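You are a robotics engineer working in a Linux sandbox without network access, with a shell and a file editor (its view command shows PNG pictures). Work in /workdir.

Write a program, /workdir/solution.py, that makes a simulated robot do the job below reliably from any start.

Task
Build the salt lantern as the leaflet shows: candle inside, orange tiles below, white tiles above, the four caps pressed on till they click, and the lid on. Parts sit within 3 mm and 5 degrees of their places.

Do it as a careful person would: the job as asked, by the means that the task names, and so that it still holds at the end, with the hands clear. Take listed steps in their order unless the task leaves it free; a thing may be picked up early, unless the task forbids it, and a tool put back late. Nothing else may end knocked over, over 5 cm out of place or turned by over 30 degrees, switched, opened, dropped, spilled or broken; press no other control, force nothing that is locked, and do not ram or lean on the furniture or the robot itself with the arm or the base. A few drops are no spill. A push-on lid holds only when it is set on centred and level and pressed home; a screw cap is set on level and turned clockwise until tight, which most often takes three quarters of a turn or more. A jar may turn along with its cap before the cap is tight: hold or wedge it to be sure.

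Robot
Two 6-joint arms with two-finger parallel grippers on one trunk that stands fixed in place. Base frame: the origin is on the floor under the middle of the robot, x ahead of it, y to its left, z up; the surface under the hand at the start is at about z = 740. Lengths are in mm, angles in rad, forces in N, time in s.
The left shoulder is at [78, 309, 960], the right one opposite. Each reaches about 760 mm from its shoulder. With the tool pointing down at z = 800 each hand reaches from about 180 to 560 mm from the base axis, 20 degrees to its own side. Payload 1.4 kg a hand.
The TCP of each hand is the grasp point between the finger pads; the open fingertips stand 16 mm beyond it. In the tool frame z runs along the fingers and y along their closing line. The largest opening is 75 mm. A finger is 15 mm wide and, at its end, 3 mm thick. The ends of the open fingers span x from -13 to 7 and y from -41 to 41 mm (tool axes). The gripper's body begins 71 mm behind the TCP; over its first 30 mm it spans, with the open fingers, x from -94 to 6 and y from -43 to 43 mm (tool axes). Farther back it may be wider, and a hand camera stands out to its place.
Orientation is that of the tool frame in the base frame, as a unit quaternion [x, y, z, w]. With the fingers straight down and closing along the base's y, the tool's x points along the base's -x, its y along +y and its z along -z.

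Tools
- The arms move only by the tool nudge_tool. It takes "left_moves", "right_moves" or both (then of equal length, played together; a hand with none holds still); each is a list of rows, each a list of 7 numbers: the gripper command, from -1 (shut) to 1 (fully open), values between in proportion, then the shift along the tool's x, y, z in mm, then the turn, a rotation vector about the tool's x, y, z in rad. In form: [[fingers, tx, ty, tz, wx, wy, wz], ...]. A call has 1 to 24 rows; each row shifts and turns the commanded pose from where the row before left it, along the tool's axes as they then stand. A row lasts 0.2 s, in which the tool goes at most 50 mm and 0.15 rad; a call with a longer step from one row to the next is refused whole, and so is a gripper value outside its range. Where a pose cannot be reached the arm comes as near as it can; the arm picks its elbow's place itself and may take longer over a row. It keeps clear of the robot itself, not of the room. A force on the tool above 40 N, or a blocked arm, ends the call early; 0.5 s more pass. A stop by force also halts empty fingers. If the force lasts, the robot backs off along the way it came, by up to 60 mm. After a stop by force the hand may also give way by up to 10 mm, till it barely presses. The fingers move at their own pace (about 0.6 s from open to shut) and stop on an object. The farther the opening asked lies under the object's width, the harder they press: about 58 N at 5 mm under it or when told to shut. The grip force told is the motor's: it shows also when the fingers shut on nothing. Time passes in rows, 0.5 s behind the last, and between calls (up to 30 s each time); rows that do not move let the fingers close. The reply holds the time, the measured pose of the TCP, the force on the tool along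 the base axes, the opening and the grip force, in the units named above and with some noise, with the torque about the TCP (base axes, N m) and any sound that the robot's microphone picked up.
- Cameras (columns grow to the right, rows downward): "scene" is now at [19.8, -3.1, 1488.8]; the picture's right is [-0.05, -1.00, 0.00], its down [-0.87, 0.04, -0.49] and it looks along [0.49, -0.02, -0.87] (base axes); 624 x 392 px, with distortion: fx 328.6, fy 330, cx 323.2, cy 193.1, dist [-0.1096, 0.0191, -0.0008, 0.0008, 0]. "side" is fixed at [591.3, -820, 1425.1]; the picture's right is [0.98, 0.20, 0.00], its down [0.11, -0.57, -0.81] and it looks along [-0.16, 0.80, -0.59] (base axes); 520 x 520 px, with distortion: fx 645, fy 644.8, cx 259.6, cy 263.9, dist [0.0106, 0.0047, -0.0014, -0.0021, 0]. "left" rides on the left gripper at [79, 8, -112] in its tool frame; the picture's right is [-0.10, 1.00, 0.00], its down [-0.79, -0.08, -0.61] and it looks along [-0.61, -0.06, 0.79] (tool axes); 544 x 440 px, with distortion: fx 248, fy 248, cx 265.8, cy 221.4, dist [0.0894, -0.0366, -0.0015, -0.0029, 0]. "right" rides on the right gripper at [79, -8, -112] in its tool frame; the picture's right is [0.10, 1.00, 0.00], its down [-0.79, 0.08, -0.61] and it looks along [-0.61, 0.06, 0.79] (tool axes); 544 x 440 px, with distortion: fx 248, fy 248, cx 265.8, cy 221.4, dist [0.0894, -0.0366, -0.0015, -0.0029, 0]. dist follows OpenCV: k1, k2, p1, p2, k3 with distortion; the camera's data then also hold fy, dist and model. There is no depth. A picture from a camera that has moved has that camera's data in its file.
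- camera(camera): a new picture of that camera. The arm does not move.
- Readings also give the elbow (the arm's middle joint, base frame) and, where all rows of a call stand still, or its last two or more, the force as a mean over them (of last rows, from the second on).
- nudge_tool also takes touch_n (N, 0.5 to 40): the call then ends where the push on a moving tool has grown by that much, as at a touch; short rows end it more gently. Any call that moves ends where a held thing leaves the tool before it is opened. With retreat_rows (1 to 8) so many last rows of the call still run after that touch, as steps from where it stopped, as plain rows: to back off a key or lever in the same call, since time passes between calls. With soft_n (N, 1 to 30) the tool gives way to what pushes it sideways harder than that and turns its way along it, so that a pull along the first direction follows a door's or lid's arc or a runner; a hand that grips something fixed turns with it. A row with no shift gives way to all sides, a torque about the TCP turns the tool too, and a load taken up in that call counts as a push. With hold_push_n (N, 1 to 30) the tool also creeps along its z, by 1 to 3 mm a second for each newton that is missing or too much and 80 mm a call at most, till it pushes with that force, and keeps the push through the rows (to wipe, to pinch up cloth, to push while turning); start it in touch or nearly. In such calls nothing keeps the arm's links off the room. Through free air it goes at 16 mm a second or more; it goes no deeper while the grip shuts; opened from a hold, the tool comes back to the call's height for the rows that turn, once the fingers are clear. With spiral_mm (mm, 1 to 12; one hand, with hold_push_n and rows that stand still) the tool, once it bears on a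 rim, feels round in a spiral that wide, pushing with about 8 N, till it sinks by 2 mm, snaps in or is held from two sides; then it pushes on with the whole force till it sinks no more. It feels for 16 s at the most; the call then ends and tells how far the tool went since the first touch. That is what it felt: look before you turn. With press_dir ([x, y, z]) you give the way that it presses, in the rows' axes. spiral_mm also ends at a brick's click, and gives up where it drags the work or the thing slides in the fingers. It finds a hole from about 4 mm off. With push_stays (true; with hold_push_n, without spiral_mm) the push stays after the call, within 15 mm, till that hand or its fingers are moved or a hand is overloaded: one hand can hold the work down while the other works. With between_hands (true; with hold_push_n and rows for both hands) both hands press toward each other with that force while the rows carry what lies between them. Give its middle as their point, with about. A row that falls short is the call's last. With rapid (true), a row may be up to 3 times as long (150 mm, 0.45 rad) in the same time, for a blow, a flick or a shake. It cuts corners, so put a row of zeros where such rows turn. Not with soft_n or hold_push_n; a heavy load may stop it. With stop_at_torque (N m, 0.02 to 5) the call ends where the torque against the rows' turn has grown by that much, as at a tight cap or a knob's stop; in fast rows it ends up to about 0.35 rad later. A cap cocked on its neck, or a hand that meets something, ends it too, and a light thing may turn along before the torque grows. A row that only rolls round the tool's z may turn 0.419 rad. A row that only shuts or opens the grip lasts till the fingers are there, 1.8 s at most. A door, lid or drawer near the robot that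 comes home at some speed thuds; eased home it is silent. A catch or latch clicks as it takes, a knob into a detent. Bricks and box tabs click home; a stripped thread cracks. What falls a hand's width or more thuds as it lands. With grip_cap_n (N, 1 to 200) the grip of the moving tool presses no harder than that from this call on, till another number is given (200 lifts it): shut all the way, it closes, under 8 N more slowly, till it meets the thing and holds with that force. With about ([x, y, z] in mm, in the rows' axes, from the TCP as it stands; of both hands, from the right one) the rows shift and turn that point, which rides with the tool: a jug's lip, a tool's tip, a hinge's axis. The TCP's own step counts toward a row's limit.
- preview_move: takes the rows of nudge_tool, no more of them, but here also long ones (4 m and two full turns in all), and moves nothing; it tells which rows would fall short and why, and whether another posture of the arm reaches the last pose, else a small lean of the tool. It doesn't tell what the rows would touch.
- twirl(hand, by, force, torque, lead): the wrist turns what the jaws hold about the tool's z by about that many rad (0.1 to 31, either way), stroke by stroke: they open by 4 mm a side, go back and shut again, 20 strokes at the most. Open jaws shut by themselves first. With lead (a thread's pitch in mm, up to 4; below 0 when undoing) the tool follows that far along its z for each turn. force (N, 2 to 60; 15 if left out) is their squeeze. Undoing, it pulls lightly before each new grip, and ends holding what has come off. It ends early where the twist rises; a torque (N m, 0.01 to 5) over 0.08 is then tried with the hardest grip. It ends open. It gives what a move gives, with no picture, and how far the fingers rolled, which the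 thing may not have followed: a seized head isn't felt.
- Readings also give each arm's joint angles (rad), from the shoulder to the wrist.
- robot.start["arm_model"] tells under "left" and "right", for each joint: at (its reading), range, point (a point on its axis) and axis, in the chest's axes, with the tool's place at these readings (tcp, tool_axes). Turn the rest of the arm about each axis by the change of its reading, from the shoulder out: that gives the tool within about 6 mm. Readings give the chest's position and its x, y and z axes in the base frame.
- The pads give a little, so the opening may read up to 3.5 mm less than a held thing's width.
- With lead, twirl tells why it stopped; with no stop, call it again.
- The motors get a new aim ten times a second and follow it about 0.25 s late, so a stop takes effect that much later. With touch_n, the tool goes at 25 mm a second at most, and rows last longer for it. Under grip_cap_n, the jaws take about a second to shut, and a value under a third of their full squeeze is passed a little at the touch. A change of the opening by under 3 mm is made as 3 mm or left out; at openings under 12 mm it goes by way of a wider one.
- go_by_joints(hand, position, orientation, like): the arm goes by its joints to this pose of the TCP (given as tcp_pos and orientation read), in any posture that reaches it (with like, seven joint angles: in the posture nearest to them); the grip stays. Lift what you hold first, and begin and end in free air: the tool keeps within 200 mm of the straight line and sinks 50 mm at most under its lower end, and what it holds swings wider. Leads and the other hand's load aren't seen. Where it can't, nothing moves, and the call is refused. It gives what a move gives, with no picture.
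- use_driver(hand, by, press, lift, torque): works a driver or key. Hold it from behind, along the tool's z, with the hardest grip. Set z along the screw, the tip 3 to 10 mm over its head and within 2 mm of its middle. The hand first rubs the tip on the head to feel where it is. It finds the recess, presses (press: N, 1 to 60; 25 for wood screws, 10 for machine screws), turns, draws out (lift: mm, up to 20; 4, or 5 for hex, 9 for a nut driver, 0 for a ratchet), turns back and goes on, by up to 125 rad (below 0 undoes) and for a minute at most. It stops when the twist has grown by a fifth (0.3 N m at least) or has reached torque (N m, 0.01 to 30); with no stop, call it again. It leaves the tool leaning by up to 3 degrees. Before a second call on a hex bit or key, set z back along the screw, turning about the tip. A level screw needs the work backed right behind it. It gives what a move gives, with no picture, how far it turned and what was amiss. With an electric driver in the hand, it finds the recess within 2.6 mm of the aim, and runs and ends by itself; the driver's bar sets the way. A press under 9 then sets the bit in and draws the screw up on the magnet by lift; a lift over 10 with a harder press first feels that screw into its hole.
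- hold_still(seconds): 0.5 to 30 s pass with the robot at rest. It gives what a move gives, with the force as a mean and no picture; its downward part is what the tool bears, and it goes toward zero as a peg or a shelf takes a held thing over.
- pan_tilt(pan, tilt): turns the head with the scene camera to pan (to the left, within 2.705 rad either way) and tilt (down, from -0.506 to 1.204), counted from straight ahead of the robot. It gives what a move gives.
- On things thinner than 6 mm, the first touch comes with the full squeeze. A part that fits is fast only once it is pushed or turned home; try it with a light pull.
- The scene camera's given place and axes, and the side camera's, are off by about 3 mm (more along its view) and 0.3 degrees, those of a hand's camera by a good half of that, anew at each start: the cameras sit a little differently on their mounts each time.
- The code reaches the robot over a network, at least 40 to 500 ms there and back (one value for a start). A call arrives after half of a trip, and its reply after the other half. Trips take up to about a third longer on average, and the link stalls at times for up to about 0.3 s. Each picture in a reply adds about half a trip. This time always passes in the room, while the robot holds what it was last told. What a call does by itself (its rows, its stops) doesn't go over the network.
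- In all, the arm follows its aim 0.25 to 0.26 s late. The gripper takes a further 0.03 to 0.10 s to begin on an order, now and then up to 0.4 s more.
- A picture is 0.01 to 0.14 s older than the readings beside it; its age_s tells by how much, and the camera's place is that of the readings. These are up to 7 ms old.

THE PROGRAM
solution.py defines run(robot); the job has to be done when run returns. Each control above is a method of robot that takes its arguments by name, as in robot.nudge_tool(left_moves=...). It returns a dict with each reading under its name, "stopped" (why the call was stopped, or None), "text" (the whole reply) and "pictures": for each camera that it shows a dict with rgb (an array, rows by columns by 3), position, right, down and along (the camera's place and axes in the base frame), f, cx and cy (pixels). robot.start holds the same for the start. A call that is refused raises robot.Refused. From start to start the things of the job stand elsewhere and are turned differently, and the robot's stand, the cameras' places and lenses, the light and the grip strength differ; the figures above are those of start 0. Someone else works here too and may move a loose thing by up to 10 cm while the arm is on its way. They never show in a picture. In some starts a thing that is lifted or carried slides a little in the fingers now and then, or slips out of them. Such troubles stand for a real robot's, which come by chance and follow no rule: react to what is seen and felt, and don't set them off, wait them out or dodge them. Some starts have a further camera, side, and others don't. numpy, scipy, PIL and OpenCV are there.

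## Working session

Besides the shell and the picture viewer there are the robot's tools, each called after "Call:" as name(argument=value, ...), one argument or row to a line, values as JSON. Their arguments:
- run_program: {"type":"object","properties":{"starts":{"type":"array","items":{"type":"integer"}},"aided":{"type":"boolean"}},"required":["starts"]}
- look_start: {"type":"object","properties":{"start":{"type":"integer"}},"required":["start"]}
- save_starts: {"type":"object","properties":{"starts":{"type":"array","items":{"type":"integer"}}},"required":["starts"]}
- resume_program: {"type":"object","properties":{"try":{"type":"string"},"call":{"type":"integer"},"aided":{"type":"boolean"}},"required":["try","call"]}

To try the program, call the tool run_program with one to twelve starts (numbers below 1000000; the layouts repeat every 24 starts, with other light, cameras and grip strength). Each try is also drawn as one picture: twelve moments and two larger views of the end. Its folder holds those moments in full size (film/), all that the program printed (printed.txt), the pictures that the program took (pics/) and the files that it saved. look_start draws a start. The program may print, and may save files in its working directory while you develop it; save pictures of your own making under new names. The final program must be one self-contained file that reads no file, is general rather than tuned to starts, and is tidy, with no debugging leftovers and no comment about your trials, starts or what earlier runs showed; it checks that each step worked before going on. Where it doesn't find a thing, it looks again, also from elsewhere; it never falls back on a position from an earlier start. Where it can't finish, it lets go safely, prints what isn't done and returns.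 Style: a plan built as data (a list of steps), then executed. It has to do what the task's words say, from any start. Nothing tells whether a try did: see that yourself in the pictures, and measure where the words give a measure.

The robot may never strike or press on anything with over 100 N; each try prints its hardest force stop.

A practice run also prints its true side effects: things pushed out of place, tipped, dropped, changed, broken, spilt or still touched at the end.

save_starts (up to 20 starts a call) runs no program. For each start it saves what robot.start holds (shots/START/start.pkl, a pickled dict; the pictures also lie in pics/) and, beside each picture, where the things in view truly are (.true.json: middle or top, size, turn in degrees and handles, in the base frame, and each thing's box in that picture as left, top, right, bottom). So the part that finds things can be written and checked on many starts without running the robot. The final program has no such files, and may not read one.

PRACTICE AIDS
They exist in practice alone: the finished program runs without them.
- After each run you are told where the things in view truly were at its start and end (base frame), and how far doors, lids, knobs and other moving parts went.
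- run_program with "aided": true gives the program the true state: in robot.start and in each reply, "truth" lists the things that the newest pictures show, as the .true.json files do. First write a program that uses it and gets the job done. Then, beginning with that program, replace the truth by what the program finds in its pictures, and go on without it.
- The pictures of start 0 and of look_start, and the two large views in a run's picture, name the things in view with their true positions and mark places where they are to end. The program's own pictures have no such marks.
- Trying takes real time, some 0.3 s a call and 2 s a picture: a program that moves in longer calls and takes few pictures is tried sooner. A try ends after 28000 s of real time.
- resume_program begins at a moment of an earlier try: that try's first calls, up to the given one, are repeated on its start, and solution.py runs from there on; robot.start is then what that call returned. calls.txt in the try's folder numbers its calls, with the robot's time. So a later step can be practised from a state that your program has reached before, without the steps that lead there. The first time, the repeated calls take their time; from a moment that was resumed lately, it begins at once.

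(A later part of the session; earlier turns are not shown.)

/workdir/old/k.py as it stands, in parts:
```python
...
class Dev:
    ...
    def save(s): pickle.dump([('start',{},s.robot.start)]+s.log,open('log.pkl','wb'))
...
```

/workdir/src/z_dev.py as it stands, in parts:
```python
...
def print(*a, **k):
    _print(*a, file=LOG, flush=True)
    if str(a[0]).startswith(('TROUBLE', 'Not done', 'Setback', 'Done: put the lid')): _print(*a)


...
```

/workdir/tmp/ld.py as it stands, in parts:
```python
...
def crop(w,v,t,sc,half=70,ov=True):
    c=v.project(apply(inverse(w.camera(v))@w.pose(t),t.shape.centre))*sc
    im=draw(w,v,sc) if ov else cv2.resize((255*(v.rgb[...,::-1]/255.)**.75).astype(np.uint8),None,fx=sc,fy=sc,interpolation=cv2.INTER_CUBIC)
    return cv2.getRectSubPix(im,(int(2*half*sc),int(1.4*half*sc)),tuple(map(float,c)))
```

Call:
run_program(
  starts=[212,213,214,215,216,217,218,219,220,221,222,223],
)

```text
start 212: the program ran to its end; ended at 1217 s after 629 calls; force stops 0; side effects: none; picture: runs/032_start212/film.png
truly, at the start (base frame, mm): battery candle middle [313.0, 262.0, 771.0], turned 103.0 degrees; grooved post middle [507.0, 108.0, 822.0], turned 15.0 degrees; grooved post middle [525.0, 41.0, 822.0], turned 15.0 degrees; grooved post middle [593.0, 58.0, 822.0], turned -165.0 degrees; grooved post middle [575.0, 126.0, 822.0], turned -165.0 degrees; orange salt tile middle [328.0, -273.0, 777.0], turned -1.0 degrees; orange salt tile middle [447.0, -316.0, 777.0], turned -1.0 degrees; orange salt tile middle [326.0, -353.0, 777.0], turned -1.0 degrees; orange salt tile middle [445.0, -396.0, 777.0], turned -1.0 degrees; white salt tile middle [448.0, -276.0, 777.0], turned -1.0 degrees; white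 salt tile middle [327.0, -313.0, 777.0], turned -1.0 degrees; white salt tile middle [446.0, -356.0, 777.0], turned -1.0 degrees; white salt tile middle [325.0, -393.0, 777.0], turned -1.0 degrees; walnut top frame middle [305.0, -18.0, 759.0], turned -65.0 degrees; brass lantern lid middle [396.0, 176.0, 755.0], turned -3.0 degrees; brass cap middle [686.0, -389.0, 748.0], turned 153.0 degrees
truly, at the end (base frame, mm): battery candle middle [480.0, -98.0, 791.0], turned -31.0 degrees; grooved post middle [433.0, -145.0, 824.0], turned 0.0 degrees; grooved post middle [527.0, -144.0, 824.0], turned 90.0 degrees; grooved post middle [527.0, -50.0, 824.0], turned -180.0 degrees; grooved post middle [433.0, -50.0, 824.0], turned -90.0 degrees; orange salt tile middle [433.0, -97.0, 793.0], turned 90.0 degrees; orange salt tile middle [480.0, -145.0, 793.0], turned 0.0 degrees; orange salt tile middle [480.0, -50.0, 793.0], turned 0.0 degrees; orange salt tile middle [527.0, -98.0, 793.0], turned 90.0 degrees; white salt tile middle [527.0, -98.0, 845.0], turned 90.0 degrees; white salt tile middle [433.0, -97.0, 845.0], turned 90.0 degrees; white salt tile middle [479.0, -144.0, 845.0], turned 0.0 degrees; white salt tile middle [479.0, -50.0, 845.0], turned 0.0 degrees; walnut top frame middle [480.0, -97.0, 878.0], turned 180.0 degrees; brass lantern lid middle [479.0, -97.0, 891.0], turned 0.0 degrees; brass cap middle [529.0, -48.0, 892.0], turned -131.0 degrees
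Done: set the candle into the base.
Done: stand the posts in their sockets.
Done: slide the orange tiles in.
Done: slide the white tiles in.
Done: lay the frame on the pins.
Done: press the caps on.
Done: put the lid on.

start 213: the program ran to its end; ended at 1349 s after 695 calls; force stops 0; side effects: none; picture: runs/032_start213/film.png
truly, at the start (base frame, mm): battery candle middle [573.0, -57.0, 771.0], turned -170.0 degrees; grooved post middle [503.0, 239.0, 822.0], turned -22.0 degrees; grooved post middle [476.0, 174.0, 822.0], turned -22.0 degrees; grooved post middle [541.0, 148.0, 822.0], turned 158.0 degrees; grooved post middle [567.0, 213.0, 822.0], turned 158.0 degrees; orange salt tile middle [328.0, -228.0, 777.0], turned 7.0 degrees; orange salt tile middle [452.0, -253.0, 777.0], turned 7.0 degrees; orange salt tile middle [337.0, -307.0, 777.0], turned 7.0 degrees; orange salt tile middle [461.0, -333.0, 777.0], turned 7.0 degrees; white salt tile middle [447.0, -214.0, 777.0], turned 7.0 degrees; white salt tile middle [332.0, -268.0, 777.0], turned 7.0 degrees; white salt tile middle [456.0, -293.0, 777.0], turned 7.0 degrees; white salt tile middle [342.0, -347.0, 777.0], turned 7.0 degrees; walnut top frame middle [220.0, 55.0, 759.0], turned -90.0 degrees; brass lantern lid middle [363.0, 375.0, 755.0], turned -1.0 degrees; brass cap middle [624.0, -342.0, 748.0], turned 147.0 degrees
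truly, at the end (base frame, mm): battery candle middle [430.0, -47.0, 791.0], turned 101.0 degrees; grooved post middle [383.0, 0.0, 824.0], turned -90.0 degrees; grooved post middle [383.0, -95.0, 824.0], turned 0.0 degrees; grooved post middle [477.0, -95.0, 824.0], turned 90.0 degrees; grooved post middle [477.0, 0.0, 824.0], turned 180.0 degrees; orange salt tile middle [383.0, -47.0, 793.0], turned 90.0 degrees; orange salt tile middle [477.0, -48.0, 793.0], turned 90.0 degrees; orange salt tile middle [430.0, 0.0, 793.0], turned 0.0 degrees; orange salt tile middle [430.0, -95.0, 793.0], turned 0.0 degrees; white salt tile middle [477.0, -48.0, 845.0], turned 90.0 degrees; white salt tile middle [430.0, 0.0, 845.0], turned 0.0 degrees; white salt tile middle [429.0, -95.0, 845.0], turned 0.0 degrees; white salt tile middle [383.0, -47.0, 845.0], turned 90.0 degrees; walnut top frame middle [429.0, -48.0, 878.0], turned 180.0 degrees; brass lantern lid middle [429.0, -47.0, 891.0], turned 0.0 degrees; brass cap middle [479.0, -97.0, 892.0], turned -156.0 degrees
Done: set the candle into the base.
Done: stand the posts in their sockets.
Done: slide the orange tiles in.
Done: slide the white tiles in.
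Done: lay the frame on the pins.
Setback: the cap isn't where it was.
Done: press the caps on.
Done: put the lid on.

start 214: the program ran to its end; ended at 1056 s after 624 calls; force stops 0; side effects: none; picture: runs/032_start214/film.png
truly, at the start (base frame, mm): battery candle middle [511.0, 190.0, 771.0], turned 151.0 degrees; grooved post middle [457.0, 65.0, 822.0], turned 3.0 degrees; grooved post middle [460.0, -5.0, 822.0], turned 3.0 degrees; grooved post middle [530.0, -2.0, 822.0], turned -177.0 degrees; grooved post middle [527.0, 68.0, 822.0], turned -177.0 degrees; orange salt tile middle [345.0, -324.0, 777.0], turned -6.0 degrees; orange salt tile middle [460.0, -377.0, 777.0], turned -6.0 degrees; orange salt tile middle [337.0, -404.0, 777.0], turned -6.0 degrees; orange salt tile middle [452.0, -457.0, 777.0], turned -6.0 degrees; white salt tile middle [465.0, -338.0, 777.0], turned -6.0 degrees; white salt tile middle [341.0, -364.0, 777.0], turned -6.0 degrees; white salt tile middle [456.0, -417.0, 777.0], turned -6.0 degrees; white salt tile middle [332.0, -444.0, 777.0], turned -6.0 degrees; walnut top frame middle [285.0, 41.0, 759.0], turned -95.0 degrees; brass lantern lid middle [361.0, 279.0, 755.0], turned -172.0 degrees; brass cap middle [522.0, -531.0, 748.0], turned 78.0 degrees
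truly, at the end (base frame, mm): battery candle middle [430.0, -147.0, 791.0], turned 76.0 degrees; grooved post middle [477.0, -194.0, 824.0], turned 90.0 degrees; grooved post middle [383.0, -194.0, 824.0], turned 1.0 degrees; grooved post middle [477.0, -100.0, 824.0], turned -180.0 degrees; grooved post middle [383.0, -100.0, 824.0], turned -90.0 degrees; orange salt tile middle [383.0, -147.0, 793.0], turned 90.0 degrees; orange salt tile middle [477.0, -148.0, 793.0], turned 90.0 degrees; orange salt tile middle [430.0, -100.0, 793.0], turned 0.0 degrees; orange salt tile middle [430.0, -195.0, 793.0], turned 0.0 degrees; white salt tile middle [477.0, -148.0, 845.0], turned 90.0 degrees; white salt tile middle [430.0, -100.0, 845.0], turned 0.0 degrees; white salt tile middle [430.0, -194.0, 845.0], turned 0.0 degrees; white salt tile middle [383.0, -147.0, 845.0], turned 90.0 degrees; walnut top frame middle [430.0, -148.0, 878.0], turned -179.0 degrees; brass lantern lid middle [429.0, -147.0, 891.0], turned -179.0 degrees; brass cap middle [479.0, -98.0, 892.0], turned -163.0 degrees
Done: set the candle into the base.
Done: stand the posts in their sockets.
Done: slide the orange tiles in.
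Done: slide the white tiles in.
Done: lay the frame on the pins.
Done: press the caps on.
Done: put the lid on.

start 215: the program ran to its end; ended at 1089 s after 627 calls; force stops 0; side effects: none; picture: runs/032_start215/film.png
truly, at the start (base frame, mm): battery candle middle [617.0, 233.0, 771.0], turned -156.0 degrees; grooved post middle [469.0, 189.0, 822.0], turned -2.0 degrees; grooved post middle [467.0, 119.0, 822.0], turned -2.0 degrees; grooved post middle [537.0, 117.0, 822.0], turned 178.0 degrees; grooved post middle [539.0, 186.0, 822.0], turned 178.0 degrees; orange salt tile middle [279.0, -272.0, 777.0], turned -3.0 degrees; orange salt tile middle [397.0, -318.0, 777.0], turned -3.0 degrees; orange salt tile middle [275.0, -352.0, 777.0], turned -3.0 degrees; orange salt tile middle [392.0, -398.0, 777.0], turned -3.0 degrees; white salt tile middle [399.0, -278.0, 777.0], turned -3.0 degrees; white salt tile middle [277.0, -312.0, 777.0], turned -3.0 degrees; white salt tile middle [395.0, -358.0, 777.0], turned -3.0 degrees; white salt tile middle [273.0, -391.0, 777.0], turned -3.0 degrees; walnut top frame middle [329.0, 113.0, 759.0], turned -79.0 degrees; brass lantern lid middle [253.0, 306.0, 755.0], turned -80.0 degrees; brass cap middle [623.0, -364.0, 748.0], turned -18.0 degrees
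truly, at the end (base frame, mm): battery candle middle [430.0, -98.0, 791.0], turned -157.0 degrees; grooved post middle [383.0, -144.0, 824.0], turned 0.0 degrees; grooved post middle [383.0, -50.0, 824.0], turned -90.0 degrees; grooved post middle [477.0, -50.0, 824.0], turned 180.0 degrees; grooved post middle [477.0, -144.0, 824.0], turned 90.0 degrees; orange salt tile middle [477.0, -98.0, 793.0], turned 90.0 degrees; orange salt tile middle [430.0, -145.0, 793.0], turned 0.0 degrees; orange salt tile middle [383.0, -97.0, 793.0], turned 90.0 degrees; white salt tile middle [477.0, -98.0, 845.0], turned 90.0 degrees; white salt tile middle [430.0, -144.0, 845.0], turned 0.0 degrees; white salt tile middle [383.0, -97.0, 845.0], turned 91.0 degrees; white salt tile middle [430.0, -51.0, 845.0], turned 0.0 degrees; walnut top frame middle [430.0, -98.0, 878.0], turned -91.0 degrees; brass lantern lid middle [430.0, -98.0, 891.0], turned 179.0 degrees; brass cap middle [381.0, -48.0, 892.0], turned -19.0 degrees; brass cap middle [479.0, -146.0, 892.0], turned 113.0 degrees
Done: set the candle into the base.
Done: stand the posts in their sockets.
Done: slide the orange tiles in.
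Done: slide the white tiles in.
Done: lay the frame on the pins.
Done: press the caps on.
Done: put the lid on.

start 216: the program ran to its end; ended at 1195 s after 667 calls; force stops 0; side effects: none; picture: runs/032_start216/film.png
truly, at the start (base frame, mm): battery candle middle [574.0, 345.0, 771.0], turned 95.0 degrees; grooved post middle [497.0, 186.0, 822.0], turned 5.0 degrees; grooved post middle [503.0, 116.0, 822.0], turned 5.0 degrees; grooved post middle [573.0, 121.0, 822.0], turned -175.0 degrees; grooved post middle [567.0, 191.0, 822.0], turned -175.0 degrees; orange salt tile middle [432.0, -232.0, 777.0], turned 5.0 degrees; orange salt tile middle [555.0, -261.0, 777.0], turned 5.0 degrees; orange salt tile middle [439.0, -311.0, 777.0], turned 5.0 degrees; orange salt tile middle [563.0, -341.0, 777.0], turned 5.0 degrees; white salt tile middle [552.0, -221.0, 777.0], turned 5.0 degrees; white salt tile middle [436.0, -271.0, 777.0], turned 5.0 degrees; white salt tile middle [559.0, -301.0, 777.0], turned 5.0 degrees; white salt tile middle [443.0, -351.0, 777.0], turned 5.0 degrees; walnut top frame middle [368.0, 134.0, 759.0], turned -89.0 degrees; brass lantern lid middle [424.0, 318.0, 755.0], turned -180.0 degrees; brass cap middle [241.0, -141.0, 748.0], turned -149.0 degrees
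truly, at the end (base frame, mm): battery candle middle [480.0, -47.0, 791.0], turned 94.0 degrees; grooved post middle [433.0, -95.0, 824.0], turned 0.0 degrees; grooved post middle [527.0, -94.0, 824.0], turned 90.0 degrees; grooved post middle [527.0, 0.0, 824.0], turned 180.0 degrees; grooved post middle [433.0, 0.0, 824.0], turned -90.0 degrees; orange salt tile middle [527.0, -47.0, 793.0], turned 90.0 degrees; orange salt tile middle [480.0, -95.0, 793.0], turned 0.0 degrees; orange salt tile middle [480.0, 0.0, 793.0], turned 0.0 degrees; orange salt tile middle [433.0, -47.0, 793.0], turned 90.0 degrees; white salt tile middle [479.0, -94.0, 845.0], turned 0.0 degrees; white salt tile middle [528.0, -47.0, 845.0], turned 90.0 degrees; white salt tile middle [433.0, -48.0, 845.0], turned 90.0 degrees; white salt tile middle [480.0, 0.0, 845.0], turned 0.0 degrees; walnut top frame middle [480.0, -46.0, 878.0], turned -90.0 degrees; brass lantern lid middle [479.0, -45.0, 891.0], turned -180.0 degrees; brass cap middle [431.0, 2.0, 892.0], turned -59.0 degrees
Done: set the candle into the base.
Done: stand the posts in their sockets.
Done: slide the orange tiles in.
Done: slide the white tiles in.
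Done: lay the frame on the pins.
Done: press the caps on.
Done: put the lid on.

start 217: the program ran to its end; ended at 1364 s after 760 calls; force stops 0; side effects: none; picture: runs/032_start217/film.png
truly, at the start (base frame, mm): battery candle middle [594.0, 366.0, 771.0], turned -154.0 degrees; grooved post middle [548.0, 161.0, 822.0], turned -10.0 degrees; grooved post middle [536.0, 92.0, 822.0], turned -10.0 degrees; grooved post middle [605.0, 80.0, 822.0], turned 170.0 degrees; grooved post middle [617.0, 149.0, 822.0], turned 170.0 degrees; orange salt tile middle [399.0, -188.0, 777.0], turned 9.0 degrees; orange salt tile middle [524.0, -209.0, 777.0], turned 9.0 degrees; orange salt tile middle [411.0, -267.0, 777.0], turned 9.0 degrees; orange salt tile middle [536.0, -288.0, 777.0], turned 9.0 degrees; white salt tile middle [517.0, -169.0, 777.0], turned 9.0 degrees; white salt tile middle [405.0, -227.0, 777.0], turned 9.0 degrees; white salt tile middle [530.0, -248.0, 777.0], turned 9.0 degrees; white salt tile middle [417.0, -306.0, 777.0], turned 9.0 degrees; walnut top frame middle [363.0, 158.0, 759.0], turned -82.0 degrees; brass lantern lid middle [329.0, 366.0, 755.0], turned -67.0 degrees; brass cap middle [623.0, -346.0, 748.0], turned -116.0 degrees
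truly, at the end (base frame, mm): battery candle middle [480.0, -47.0, 791.0], turned -93.0 degrees; grooved post middle [433.0, -94.0, 824.0], turned 1.0 degrees; grooved post middle [433.0, 0.0, 824.0], turned -90.0 degrees; grooved post middle [527.0, -94.0, 824.0], turned 90.0 degrees; grooved post middle [527.0, 0.0, 824.0], turned -180.0 degrees; orange salt tile middle [527.0, -47.0, 793.0], turned 90.0 degrees; orange salt tile middle [480.0, -94.0, 793.0], turned 0.0 degrees; orange salt tile middle [480.0, 0.0, 793.0], turned 0.0 degrees; orange salt tile middle [433.0, -47.0, 793.0], turned 90.0 degrees; white salt tile middle [480.0, -94.0, 845.0], turned 0.0 degrees; white salt tile middle [527.0, -47.0, 845.0], turned 90.0 degrees; white salt tile middle [479.0, 0.0, 845.0], turned 0.0 degrees; white salt tile middle [433.0, -47.0, 845.0], turned 90.0 degrees; walnut top frame middle [480.0, -48.0, 878.0], turned -180.0 degrees; brass lantern lid middle [479.0, -47.0, 891.0], turned -180.0 degrees; brass cap middle [431.0, -96.0, 892.0], turned -42.0 degrees
Done: set the candle into the base.
Done: stand the posts in their sockets.
Done: slide the orange tiles in.
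Done: slide the white tiles in.
Done: lay the frame on the pins.
Done: press the caps on.
Done: put the lid on.

start 218: the program ran to its end; ended at 1276 s after 691 calls; force stops 0; side effects: none; picture: runs/032_start218/film.png
truly, at the start (base frame, mm): battery candle middle [433.0, 367.0, 771.0], turned -57.0 degrees; grooved post middle [602.0, 165.0, 822.0], turned -24.0 degrees; grooved post middle [573.0, 101.0, 822.0], turned -24.0 degrees; grooved post middle [637.0, 72.0, 822.0], turned 156.0 degrees; grooved post middle [666.0, 136.0, 822.0], turned 156.0 degrees; orange salt tile middle [446.0, -250.0, 777.0], turned -8.0 degrees; orange salt tile middle [559.0, -307.0, 777.0], turned -8.0 degrees; orange salt tile middle [435.0, -329.0, 777.0], turned -8.0 degrees; orange salt tile middle [548.0, -386.0, 777.0], turned -8.0 degrees; white salt tile middle [565.0, -267.0, 777.0], turned -8.0 degrees; white salt tile middle [440.0, -289.0, 777.0], turned -8.0 degrees; white salt tile middle [553.0, -346.0, 777.0], turned -8.0 degrees; white salt tile middle [429.0, -369.0, 777.0], turned -8.0 degrees; walnut top frame middle [324.0, -17.0, 759.0], turned -112.0 degrees; brass lantern lid middle [448.0, 214.0, 755.0], turned -53.0 degrees; brass cap middle [461.0, -480.0, 748.0], turned -25.0 degrees
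truly, at the end (base frame, mm): battery candle middle [529.0, -97.0, 791.0], turned -41.0 degrees; grooved post middle [483.0, -51.0, 824.0], turned -90.0 degrees; grooved post middle [483.0, -145.0, 824.0], turned 0.0 degrees; grooved post middle [577.0, -144.0, 824.0], turned 90.0 degrees; grooved post middle [577.0, -50.0, 824.0], turned -179.0 degrees; orange salt tile middle [577.0, -98.0, 793.0], turned 90.0 degrees; orange salt tile middle [483.0, -98.0, 793.0], turned 90.0 degrees; orange salt tile middle [529.0, -50.0, 793.0], turned 0.0 degrees; orange salt tile middle [530.0, -145.0, 793.0], turned 0.0 degrees; white salt tile middle [529.0, -145.0, 845.0], turned 0.0 degrees; white salt tile middle [577.0, -97.0, 845.0], turned 90.0 degrees; white salt tile middle [530.0, -51.0, 845.0], turned 1.0 degrees; white salt tile middle [483.0, -98.0, 845.0], turned 90.0 degrees; walnut top frame middle [529.0, -98.0, 878.0], turned -180.0 degrees; brass lantern lid middle [528.0, -98.0, 891.0], turned -90.0 degrees; brass cap middle [481.0, -147.0, 892.0], turned 5.0 degrees
Done: set the candle into the base.
Done: stand the posts in their sockets.
Done: slide the orange tiles in.
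Done: slide the white tiles in.
Done: lay the frame on the pins.
Done: press the caps on.
Done: put the lid on.

start 219: the program ran to its end; ended at 1186 s after 638 calls; force stops 0; side effects: none; picture: runs/032_start219/film.png
truly, at the start (base frame, mm): battery candle middle [476.0, 287.0, 771.0], turned 9.0 degrees; grooved post middle [499.0, 185.0, 822.0], turned 4.0 degrees; grooved post middle [505.0, 116.0, 822.0], turned 4.0 degrees; grooved post middle [575.0, 121.0, 822.0], turned -176.0 degrees; grooved post middle [569.0, 191.0, 822.0], turned -176.0 degrees; orange salt tile middle [340.0, -203.0, 777.0], turned -1.0 degrees; orange salt tile middle [459.0, -246.0, 777.0], turned -1.0 degrees; orange salt tile middle [338.0, -283.0, 777.0], turned -1.0 degrees; orange salt tile middle [457.0, -326.0, 777.0], turned -1.0 degrees; white salt tile middle [460.0, -206.0, 777.0], turned -1.0 degrees; white salt tile middle [339.0, -243.0, 777.0], turned -1.0 degrees; white salt tile middle [458.0, -286.0, 777.0], turned -1.0 degrees; white salt tile middle [337.0, -323.0, 777.0], turned -1.0 degrees; walnut top frame middle [348.0, 196.0, 759.0], turned -92.0 degrees; brass lantern lid middle [257.0, 315.0, 755.0], turned -178.0 degrees; brass cap middle [687.0, -329.0, 748.0], turned 110.0 degrees
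truly, at the end (base frame, mm): battery candle middle [430.0, -47.0, 791.0], turned 71.0 degrees; grooved post middle [383.0, 0.0, 824.0], turned -90.0 degrees; grooved post middle [383.0, -94.0, 824.0], turned 0.0 degrees; grooved post middle [477.0, -94.0, 824.0], turned 90.0 degrees; grooved post middle [477.0, 0.0, 824.0], turned 179.0 degrees; orange salt tile middle [383.0, -47.0, 793.0], turned 90.0 degrees; orange salt tile middle [430.0, -94.0, 793.0], turned 0.0 degrees; orange salt tile middle [430.0, 0.0, 793.0], turned 0.0 degrees; white salt tile middle [477.0, -47.0, 845.0], turned 90.0 degrees; white salt tile middle [383.0, -46.0, 845.0], turned 90.0 degrees; white salt tile middle [430.0, -95.0, 845.0], turned 0.0 degrees; white salt tile middle [431.0, 0.0, 845.0], turned -1.0 degrees; walnut top frame middle [431.0, -46.0, 878.0], turned -90.0 degrees; brass lantern lid middle [431.0, -47.0, 891.0], turned 89.0 degrees; brass cap middle [381.0, 2.0, 892.0], turned 95.0 degrees; brass cap middle [381.0, -96.0, 892.0], turned -9.0 degrees
Done: set the candle into the base.
Done: stand the posts in their sockets.
Done: slide the orange tiles in.
Done: slide the white tiles in.
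Done: lay the frame on the pins.
Done: press the caps on.
Done: put the lid on.

start 220: the program ran to its end; ended at 1144 s after 680 calls; force stops 0; side effects: none; picture: runs/032_start220/film.png
truly, at the start (base frame, mm): battery candle middle [630.0, 192.0, 771.0], turned 63.0 degrees; grooved post middle [522.0, 106.0, 822.0], turned -2.0 degrees; grooved post middle [519.0, 36.0, 822.0], turned -2.0 degrees; grooved post middle [589.0, 33.0, 822.0], turned 178.0 degrees; grooved post middle [592.0, 103.0, 822.0], turned 178.0 degrees; orange salt tile middle [417.0, -307.0, 777.0], turned 8.0 degrees; orange salt tile middle [541.0, -328.0, 777.0], turned 8.0 degrees; orange salt tile middle [428.0, -386.0, 777.0], turned 8.0 degrees; orange salt tile middle [553.0, -408.0, 777.0], turned 8.0 degrees; white salt tile middle [535.0, -289.0, 777.0], turned 8.0 degrees; white salt tile middle [423.0, -346.0, 777.0], turned 8.0 degrees; white salt tile middle [547.0, -368.0, 777.0], turned 8.0 degrees; white salt tile middle [434.0, -425.0, 777.0], turned 8.0 degrees; walnut top frame middle [382.0, 60.0, 759.0], turned -85.0 degrees; brass lantern lid middle [380.0, 282.0, 755.0], turned -22.0 degrees; brass cap middle [320.0, -49.0, 748.0], turned -127.0 degrees
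truly, at the end (base frame, mm): battery candle middle [480.0, -98.0, 791.0], turned 46.0 degrees; grooved post middle [433.0, -144.0, 824.0], turned 0.0 degrees; grooved post middle [527.0, -145.0, 824.0], turned 90.0 degrees; grooved post middle [433.0, -50.0, 824.0], turned -90.0 degrees; grooved post middle [527.0, -50.0, 824.0], turned 180.0 degrees; orange salt tile middle [527.0, -98.0, 793.0], turned 90.0 degrees; orange salt tile middle [480.0, -145.0, 793.0], turned 0.0 degrees; orange salt tile middle [479.0, -50.0, 793.0], turned 0.0 degrees; orange salt tile middle [433.0, -97.0, 793.0], turned 90.0 degrees; white salt tile middle [527.0, -98.0, 845.0], turned 90.0 degrees; white salt tile middle [433.0, -98.0, 845.0], turned 91.0 degrees; white salt tile middle [480.0, -145.0, 845.0], turned 0.0 degrees; white salt tile middle [480.0, -51.0, 845.0], turned 0.0 degrees; walnut top frame middle [480.0, -97.0, 878.0], turned -180.0 degrees; brass lantern lid middle [480.0, -97.0, 891.0], turned 0.0 degrees; brass cap middle [431.0, -48.0, 892.0], turned -143.0 degrees
Done: set the candle into the base.
Done: stand the posts in their sockets.
Done: slide the orange tiles in.
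Done: slide the white tiles in.
Done: lay the frame on the pins.
Done: press the caps on.
Done: put the lid on.

start 221: the program ran to its end; ended at 1153 s after 697 calls; force stops 0; side effects: none; picture: runs/032_start221/film.png
truly, at the start (base frame, mm): battery candle middle [381.0, 405.0, 771.0], turned -115.0 degrees; grooved post middle [455.0, 157.0, 822.0], turned 7.0 degrees; grooved post middle [463.0, 87.0, 822.0], turned 7.0 degrees; grooved post middle [533.0, 96.0, 822.0], turned -173.0 degrees; grooved post middle [524.0, 165.0, 822.0], turned -173.0 degrees; orange salt tile middle [347.0, -188.0, 777.0], turned -1.0 degrees; orange salt tile middle [466.0, -230.0, 777.0], turned -1.0 degrees; orange salt tile middle [345.0, -268.0, 777.0], turned -1.0 degrees; orange salt tile middle [464.0, -310.0, 777.0], turned -1.0 degrees; white salt tile middle [467.0, -190.0, 777.0], turned -1.0 degrees; white salt tile middle [346.0, -228.0, 777.0], turned -1.0 degrees; white salt tile middle [465.0, -270.0, 777.0], turned -1.0 degrees; white salt tile middle [344.0, -308.0, 777.0], turned -1.0 degrees; walnut top frame middle [319.0, 138.0, 759.0], turned -101.0 degrees; brass lantern lid middle [471.0, 359.0, 755.0], turned -148.0 degrees; brass cap middle [288.0, -120.0, 748.0], turned -52.0 degrees
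truly, at the end (base frame, mm): battery candle middle [430.0, -47.0, 791.0], turned -88.0 degrees; grooved post middle [383.0, -94.0, 824.0], turned 0.0 degrees; grooved post middle [477.0, -95.0, 824.0], turned 90.0 degrees; grooved post middle [383.0, 0.0, 824.0], turned -90.0 degrees; grooved post middle [477.0, 0.0, 824.0], turned -179.0 degrees; orange salt tile middle [383.0, -47.0, 793.0], turned 90.0 degrees; orange salt tile middle [477.0, -48.0, 793.0], turned 90.0 degrees; orange salt tile middle [430.0, 0.0, 793.0], turned 0.0 degrees; orange salt tile middle [430.0, -95.0, 793.0], turned 0.0 degrees; white salt tile middle [430.0, -95.0, 845.0], turned 0.0 degrees; white salt tile middle [477.0, -47.0, 845.0], turned 90.0 degrees; white salt tile middle [431.0, -1.0, 845.0], turned 0.0 degrees; white salt tile middle [383.0, -48.0, 845.0], turned 90.0 degrees; walnut top frame middle [430.0, -47.0, 878.0], turned 180.0 degrees; brass lantern lid middle [429.0, -47.0, 891.0], turned 179.0 degrees; brass cap middle [381.0, 2.0, 892.0], turned -81.0 degrees
Done: set the candle into the base.
Done: stand the posts in their sockets.
Done: slide the orange tiles in.
Done: slide the white tiles in.
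Done: lay the frame on the pins.
Done: press the caps on.
Done: put the lid on.

start 222: the program ran to its end; ended at 1302 s after 688 calls; force stops 0; side effects: none; picture: runs/032_start222/film.png
truly, at the start (base frame, mm): battery candle middle [645.0, 108.0, 771.0], turned 2.0 degrees; grooved post middle [503.0, 91.0, 822.0], turned -3.0 degrees; grooved post middle [499.0, 21.0, 822.0], turned -3.0 degrees; grooved post middle [569.0, 17.0, 822.0], turned 177.0 degrees; grooved post middle [573.0, 87.0, 822.0], turned 177.0 degrees; orange salt tile middle [387.0, -344.0, 777.0], turned 4.0 degrees; orange salt tile middle [509.0, -376.0, 777.0], turned 4.0 degrees; orange salt tile middle [392.0, -424.0, 777.0], turned 4.0 degrees; orange salt tile middle [515.0, -455.0, 777.0], turned 4.0 degrees; white salt tile middle [507.0, -336.0, 777.0], turned 4.0 degrees; white salt tile middle [390.0, -384.0, 777.0], turned 4.0 degrees; white salt tile middle [512.0, -415.0, 777.0], turned 4.0 degrees; white salt tile middle [395.0, -464.0, 777.0], turned 4.0 degrees; walnut top frame middle [275.0, -57.0, 759.0], turned -88.0 degrees; brass lantern lid middle [467.0, 202.0, 755.0], turned 14.0 degrees; brass cap middle [368.0, -230.0, 748.0], turned -76.0 degrees
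truly, at the end (base frame, mm): battery candle middle [480.0, -147.0, 791.0], turned 17.0 degrees; grooved post middle [527.0, -194.0, 824.0], turned 90.0 degrees; grooved post middle [433.0, -195.0, 824.0], turned 0.0 degrees; grooved post middle [433.0, -100.0, 824.0], turned -90.0 degrees; grooved post middle [527.0, -100.0, 824.0], turned 180.0 degrees; orange salt tile middle [432.0, -147.0, 793.0], turned 90.0 degrees; orange salt tile middle [480.0, -101.0, 793.0], turned 0.0 degrees; orange salt tile middle [527.0, -147.0, 793.0], turned 90.0 degrees; orange salt tile middle [480.0, -195.0, 793.0], turned 0.0 degrees; white salt tile middle [479.0, -194.0, 845.0], turned 0.0 degrees; white salt tile middle [433.0, -148.0, 845.0], turned 90.0 degrees; white salt tile middle [480.0, -100.0, 845.0], turned 0.0 degrees; white salt tile middle [527.0, -147.0, 845.0], turned 90.0 degrees; walnut top frame middle [480.0, -146.0, 878.0], turned -180.0 degrees; brass lantern lid middle [480.0, -145.0, 891.0], turned 0.0 degrees; brass cap middle [431.0, -98.0, 892.0], turned -121.0 degrees
Done: set the candle into the base.
Done: stand the posts in their sockets.
Setback: the right arm fell short: stopped in row 4 (right hand): the held thing left the tool; the commanded pose is now the measured one.
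Done: slide the orange tiles in.
Setback: the white tile hangs by the fingertips.
Done: slide the white tiles in.
Done: lay the frame on the pins.
Done: press the caps on.
Done: put the lid on.

start 223: the program ran to its end; ended at 1669 s after 933 calls; force stops 0; side effects: none; picture: runs/032_start223/film.png
truly, at the start (base frame, mm): battery candle middle [593.0, 48.0, 771.0], turned 30.0 degrees; grooved post middle [545.0, 205.0, 822.0], turned 0.0 degrees; grooved post middle [544.0, 135.0, 822.0], turned 0.0 degrees; grooved post middle [614.0, 135.0, 822.0], turned 180.0 degrees; grooved post middle [615.0, 205.0, 822.0], turned 180.0 degrees; orange salt tile middle [362.0, -198.0, 777.0], turned -10.0 degrees; orange salt tile middle [473.0, -257.0, 777.0], turned -10.0 degrees; orange salt tile middle [348.0, -277.0, 777.0], turned -10.0 degrees; orange salt tile middle [460.0, -336.0, 777.0], turned -10.0 degrees; white salt tile middle [480.0, -218.0, 777.0], turned -10.0 degrees; white salt tile middle [355.0, -237.0, 777.0], turned -10.0 degrees; white salt tile middle [467.0, -297.0, 777.0], turned -10.0 degrees; white salt tile middle [342.0, -316.0, 777.0], turned -10.0 degrees; walnut top frame middle [337.0, 138.0, 759.0], turned -54.0 degrees; brass lantern lid middle [414.0, 326.0, 755.0], turned -7.0 degrees; brass cap middle [300.0, -18.0, 748.0], turned 56.0 degrees
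truly, at the end (base frame, mm): battery candle middle [480.0, -47.0, 791.0], turned -15.0 degrees; grooved post middle [433.0, 0.0, 824.0], turned -90.0 degrees; grooved post middle [433.0, -95.0, 824.0], turned 0.0 degrees; grooved post middle [527.0, -95.0, 824.0], turned 90.0 degrees; grooved post middle [527.0, 0.0, 824.0], turned 179.0 degrees; orange salt tile middle [527.0, -47.0, 793.0], turned 90.0 degrees; orange salt tile middle [480.0, -95.0, 793.0], turned 0.0 degrees; orange salt tile middle [480.0, 0.0, 793.0], turned 0.0 degrees; orange salt tile middle [433.0, -47.0, 793.0], turned 90.0 degrees; white salt tile middle [527.0, -48.0, 845.0], turned 90.0 degrees; white salt tile middle [480.0, -95.0, 845.0], turned 0.0 degrees; white salt tile middle [433.0, -47.0, 845.0], turned 90.0 degrees; white salt tile middle [480.0, 0.0, 845.0], turned 0.0 degrees; walnut top frame middle [481.0, -47.0, 878.0], turned -90.0 degrees; brass lantern lid middle [480.0, -46.0, 891.0], turned 0.0 degrees; brass cap middle [529.0, -97.0, 892.0], turned 8.0 degrees
Done: set the candle into the base.
Setback: the post didn't go in.
Done: stand the posts in their sockets.
Done: slide the orange tiles in.
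Done: slide the white tiles in.
Done: lay the frame on the pins.
Done: press the caps on.
Done: put the lid on.
```

View /workdir/runs/032_start222/film.png

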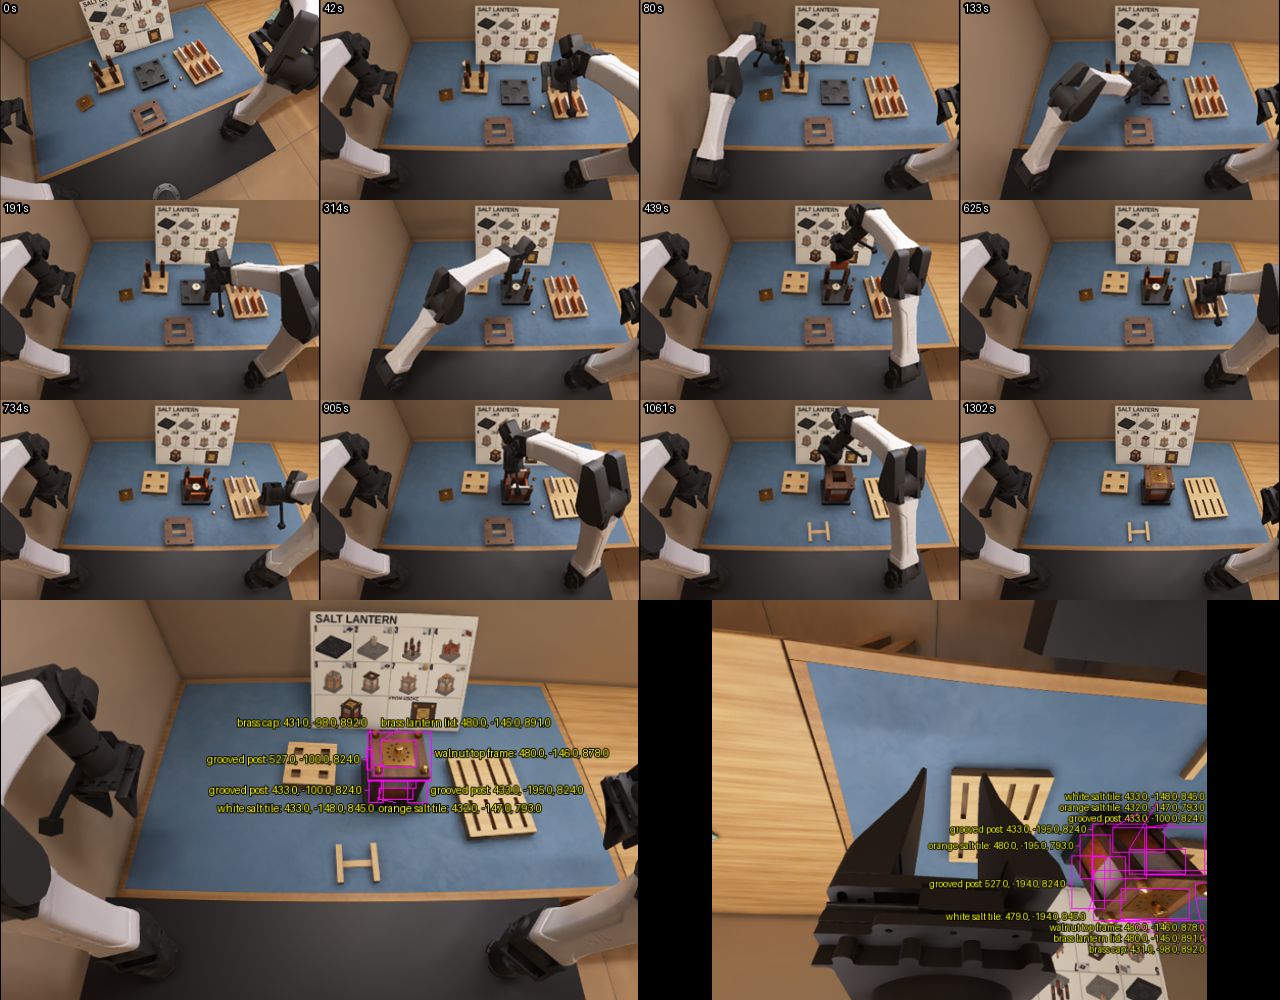

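```bash
cd /workdir && cp solution.py tmp/solution_032.py && cp -r src tmp/src_v7; ls runs/032_start222 runs/032_start222/film; python3 -c "
from PIL import Image
import glob
for f in sorted(glob.glob('runs/032_start222/film/*')): 
    try: print(f, Image.open(f).size)
    except Exception as e: print(f,e)
"; for s in $(seq 212 223); do echo $s $(grep -c -i click runs/032_start$s/calls.txt) $(grep -c -i thud runs/032_start$s/calls.txt); done; tail -5 runs/032_start222/calls.txt | cut -c1-300
```

```text
runs/032_start222:
calls.txt
film
film.png
pics
printed.txt
solution.py

runs/032_start222/film:
00_0s.png
01_42s.png
02_80s.png
03_133s.png
04_191s.png
05_314s.png
06_439s.png
07_625s.png
08_734s.png
09_905s.png
10_1061s.png
11_1302s.png
runs/032_start222/film/00_0s.png (640, 400)
runs/032_start222/film/01_42s.png (640, 400)
runs/032_start222/film/02_80s.png (640, 400)
runs/032_start222/film/03_133s.png (640, 400)
runs/032_start222/film/04_191s.png (640, 400)
runs/032_start222/film/05_314s.png (640, 400)
runs/032_start222/film/06_439s.png (640, 400)
runs/032_start222/film/07_625s.png (640, 400)
runs/032_start222/film/08_734s.png (640, 400)
runs/032_start222/film/09_905s.png (640, 400)
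runs/032_start222/film/10_1061s.png (640, 400)
runs/032_start222/film/11_1302s.png (640, 400)
212 0 0
213 0 0
214 0 0
215 0 0
216 0 0
217 0 0
218 0 0
219 0 0
220 0 0
221 0 0
222 0 0
223 0 0
684 1293.4 s nudge_tool
685 1293.7 s camera
686 1299.7 s nudge_tool
687 1300.9 s nudge_tool
688 1301.9 s go_by_joints
```

```bash
cd /workdir && python3 -c "
from PIL import Image, ImageDraw
import glob
M=Image.new('RGB',(4*400,3*400))
for i,s in enumerate(range(212,224)):
    f=sorted(glob.glob(f'runs/032_start{s}/film/*'))[-1]
    im=Image.open(f).convert('RGB').crop((315,115,440,240)).resize((400,400),Image.LANCZOS)
    ImageDraw.Draw(im).text((4,4),str(s),fill=(255,255,0))
    M.paste(im,((i%4)*400,(i//4)*400))
M.save('tmp/ends_032.png')
M=Image.new('RGB',(3*533,4*333))
for i,s in enumerate(range(212,224)):
    f=sorted(glob.glob(f'runs/032_start{s}/film/*'))[-1]
    im=Image.open(f).convert('RGB').resize((533,333),Image.LANCZOS)
    ImageDraw.Draw(im).text((4,20),str(s),fill=(255,255,0))
    M.paste(im,((i%3)*533,(i//3)*333))
M.save('tmp/ends_032_wide.png')
"
```

```text
(no output)
```

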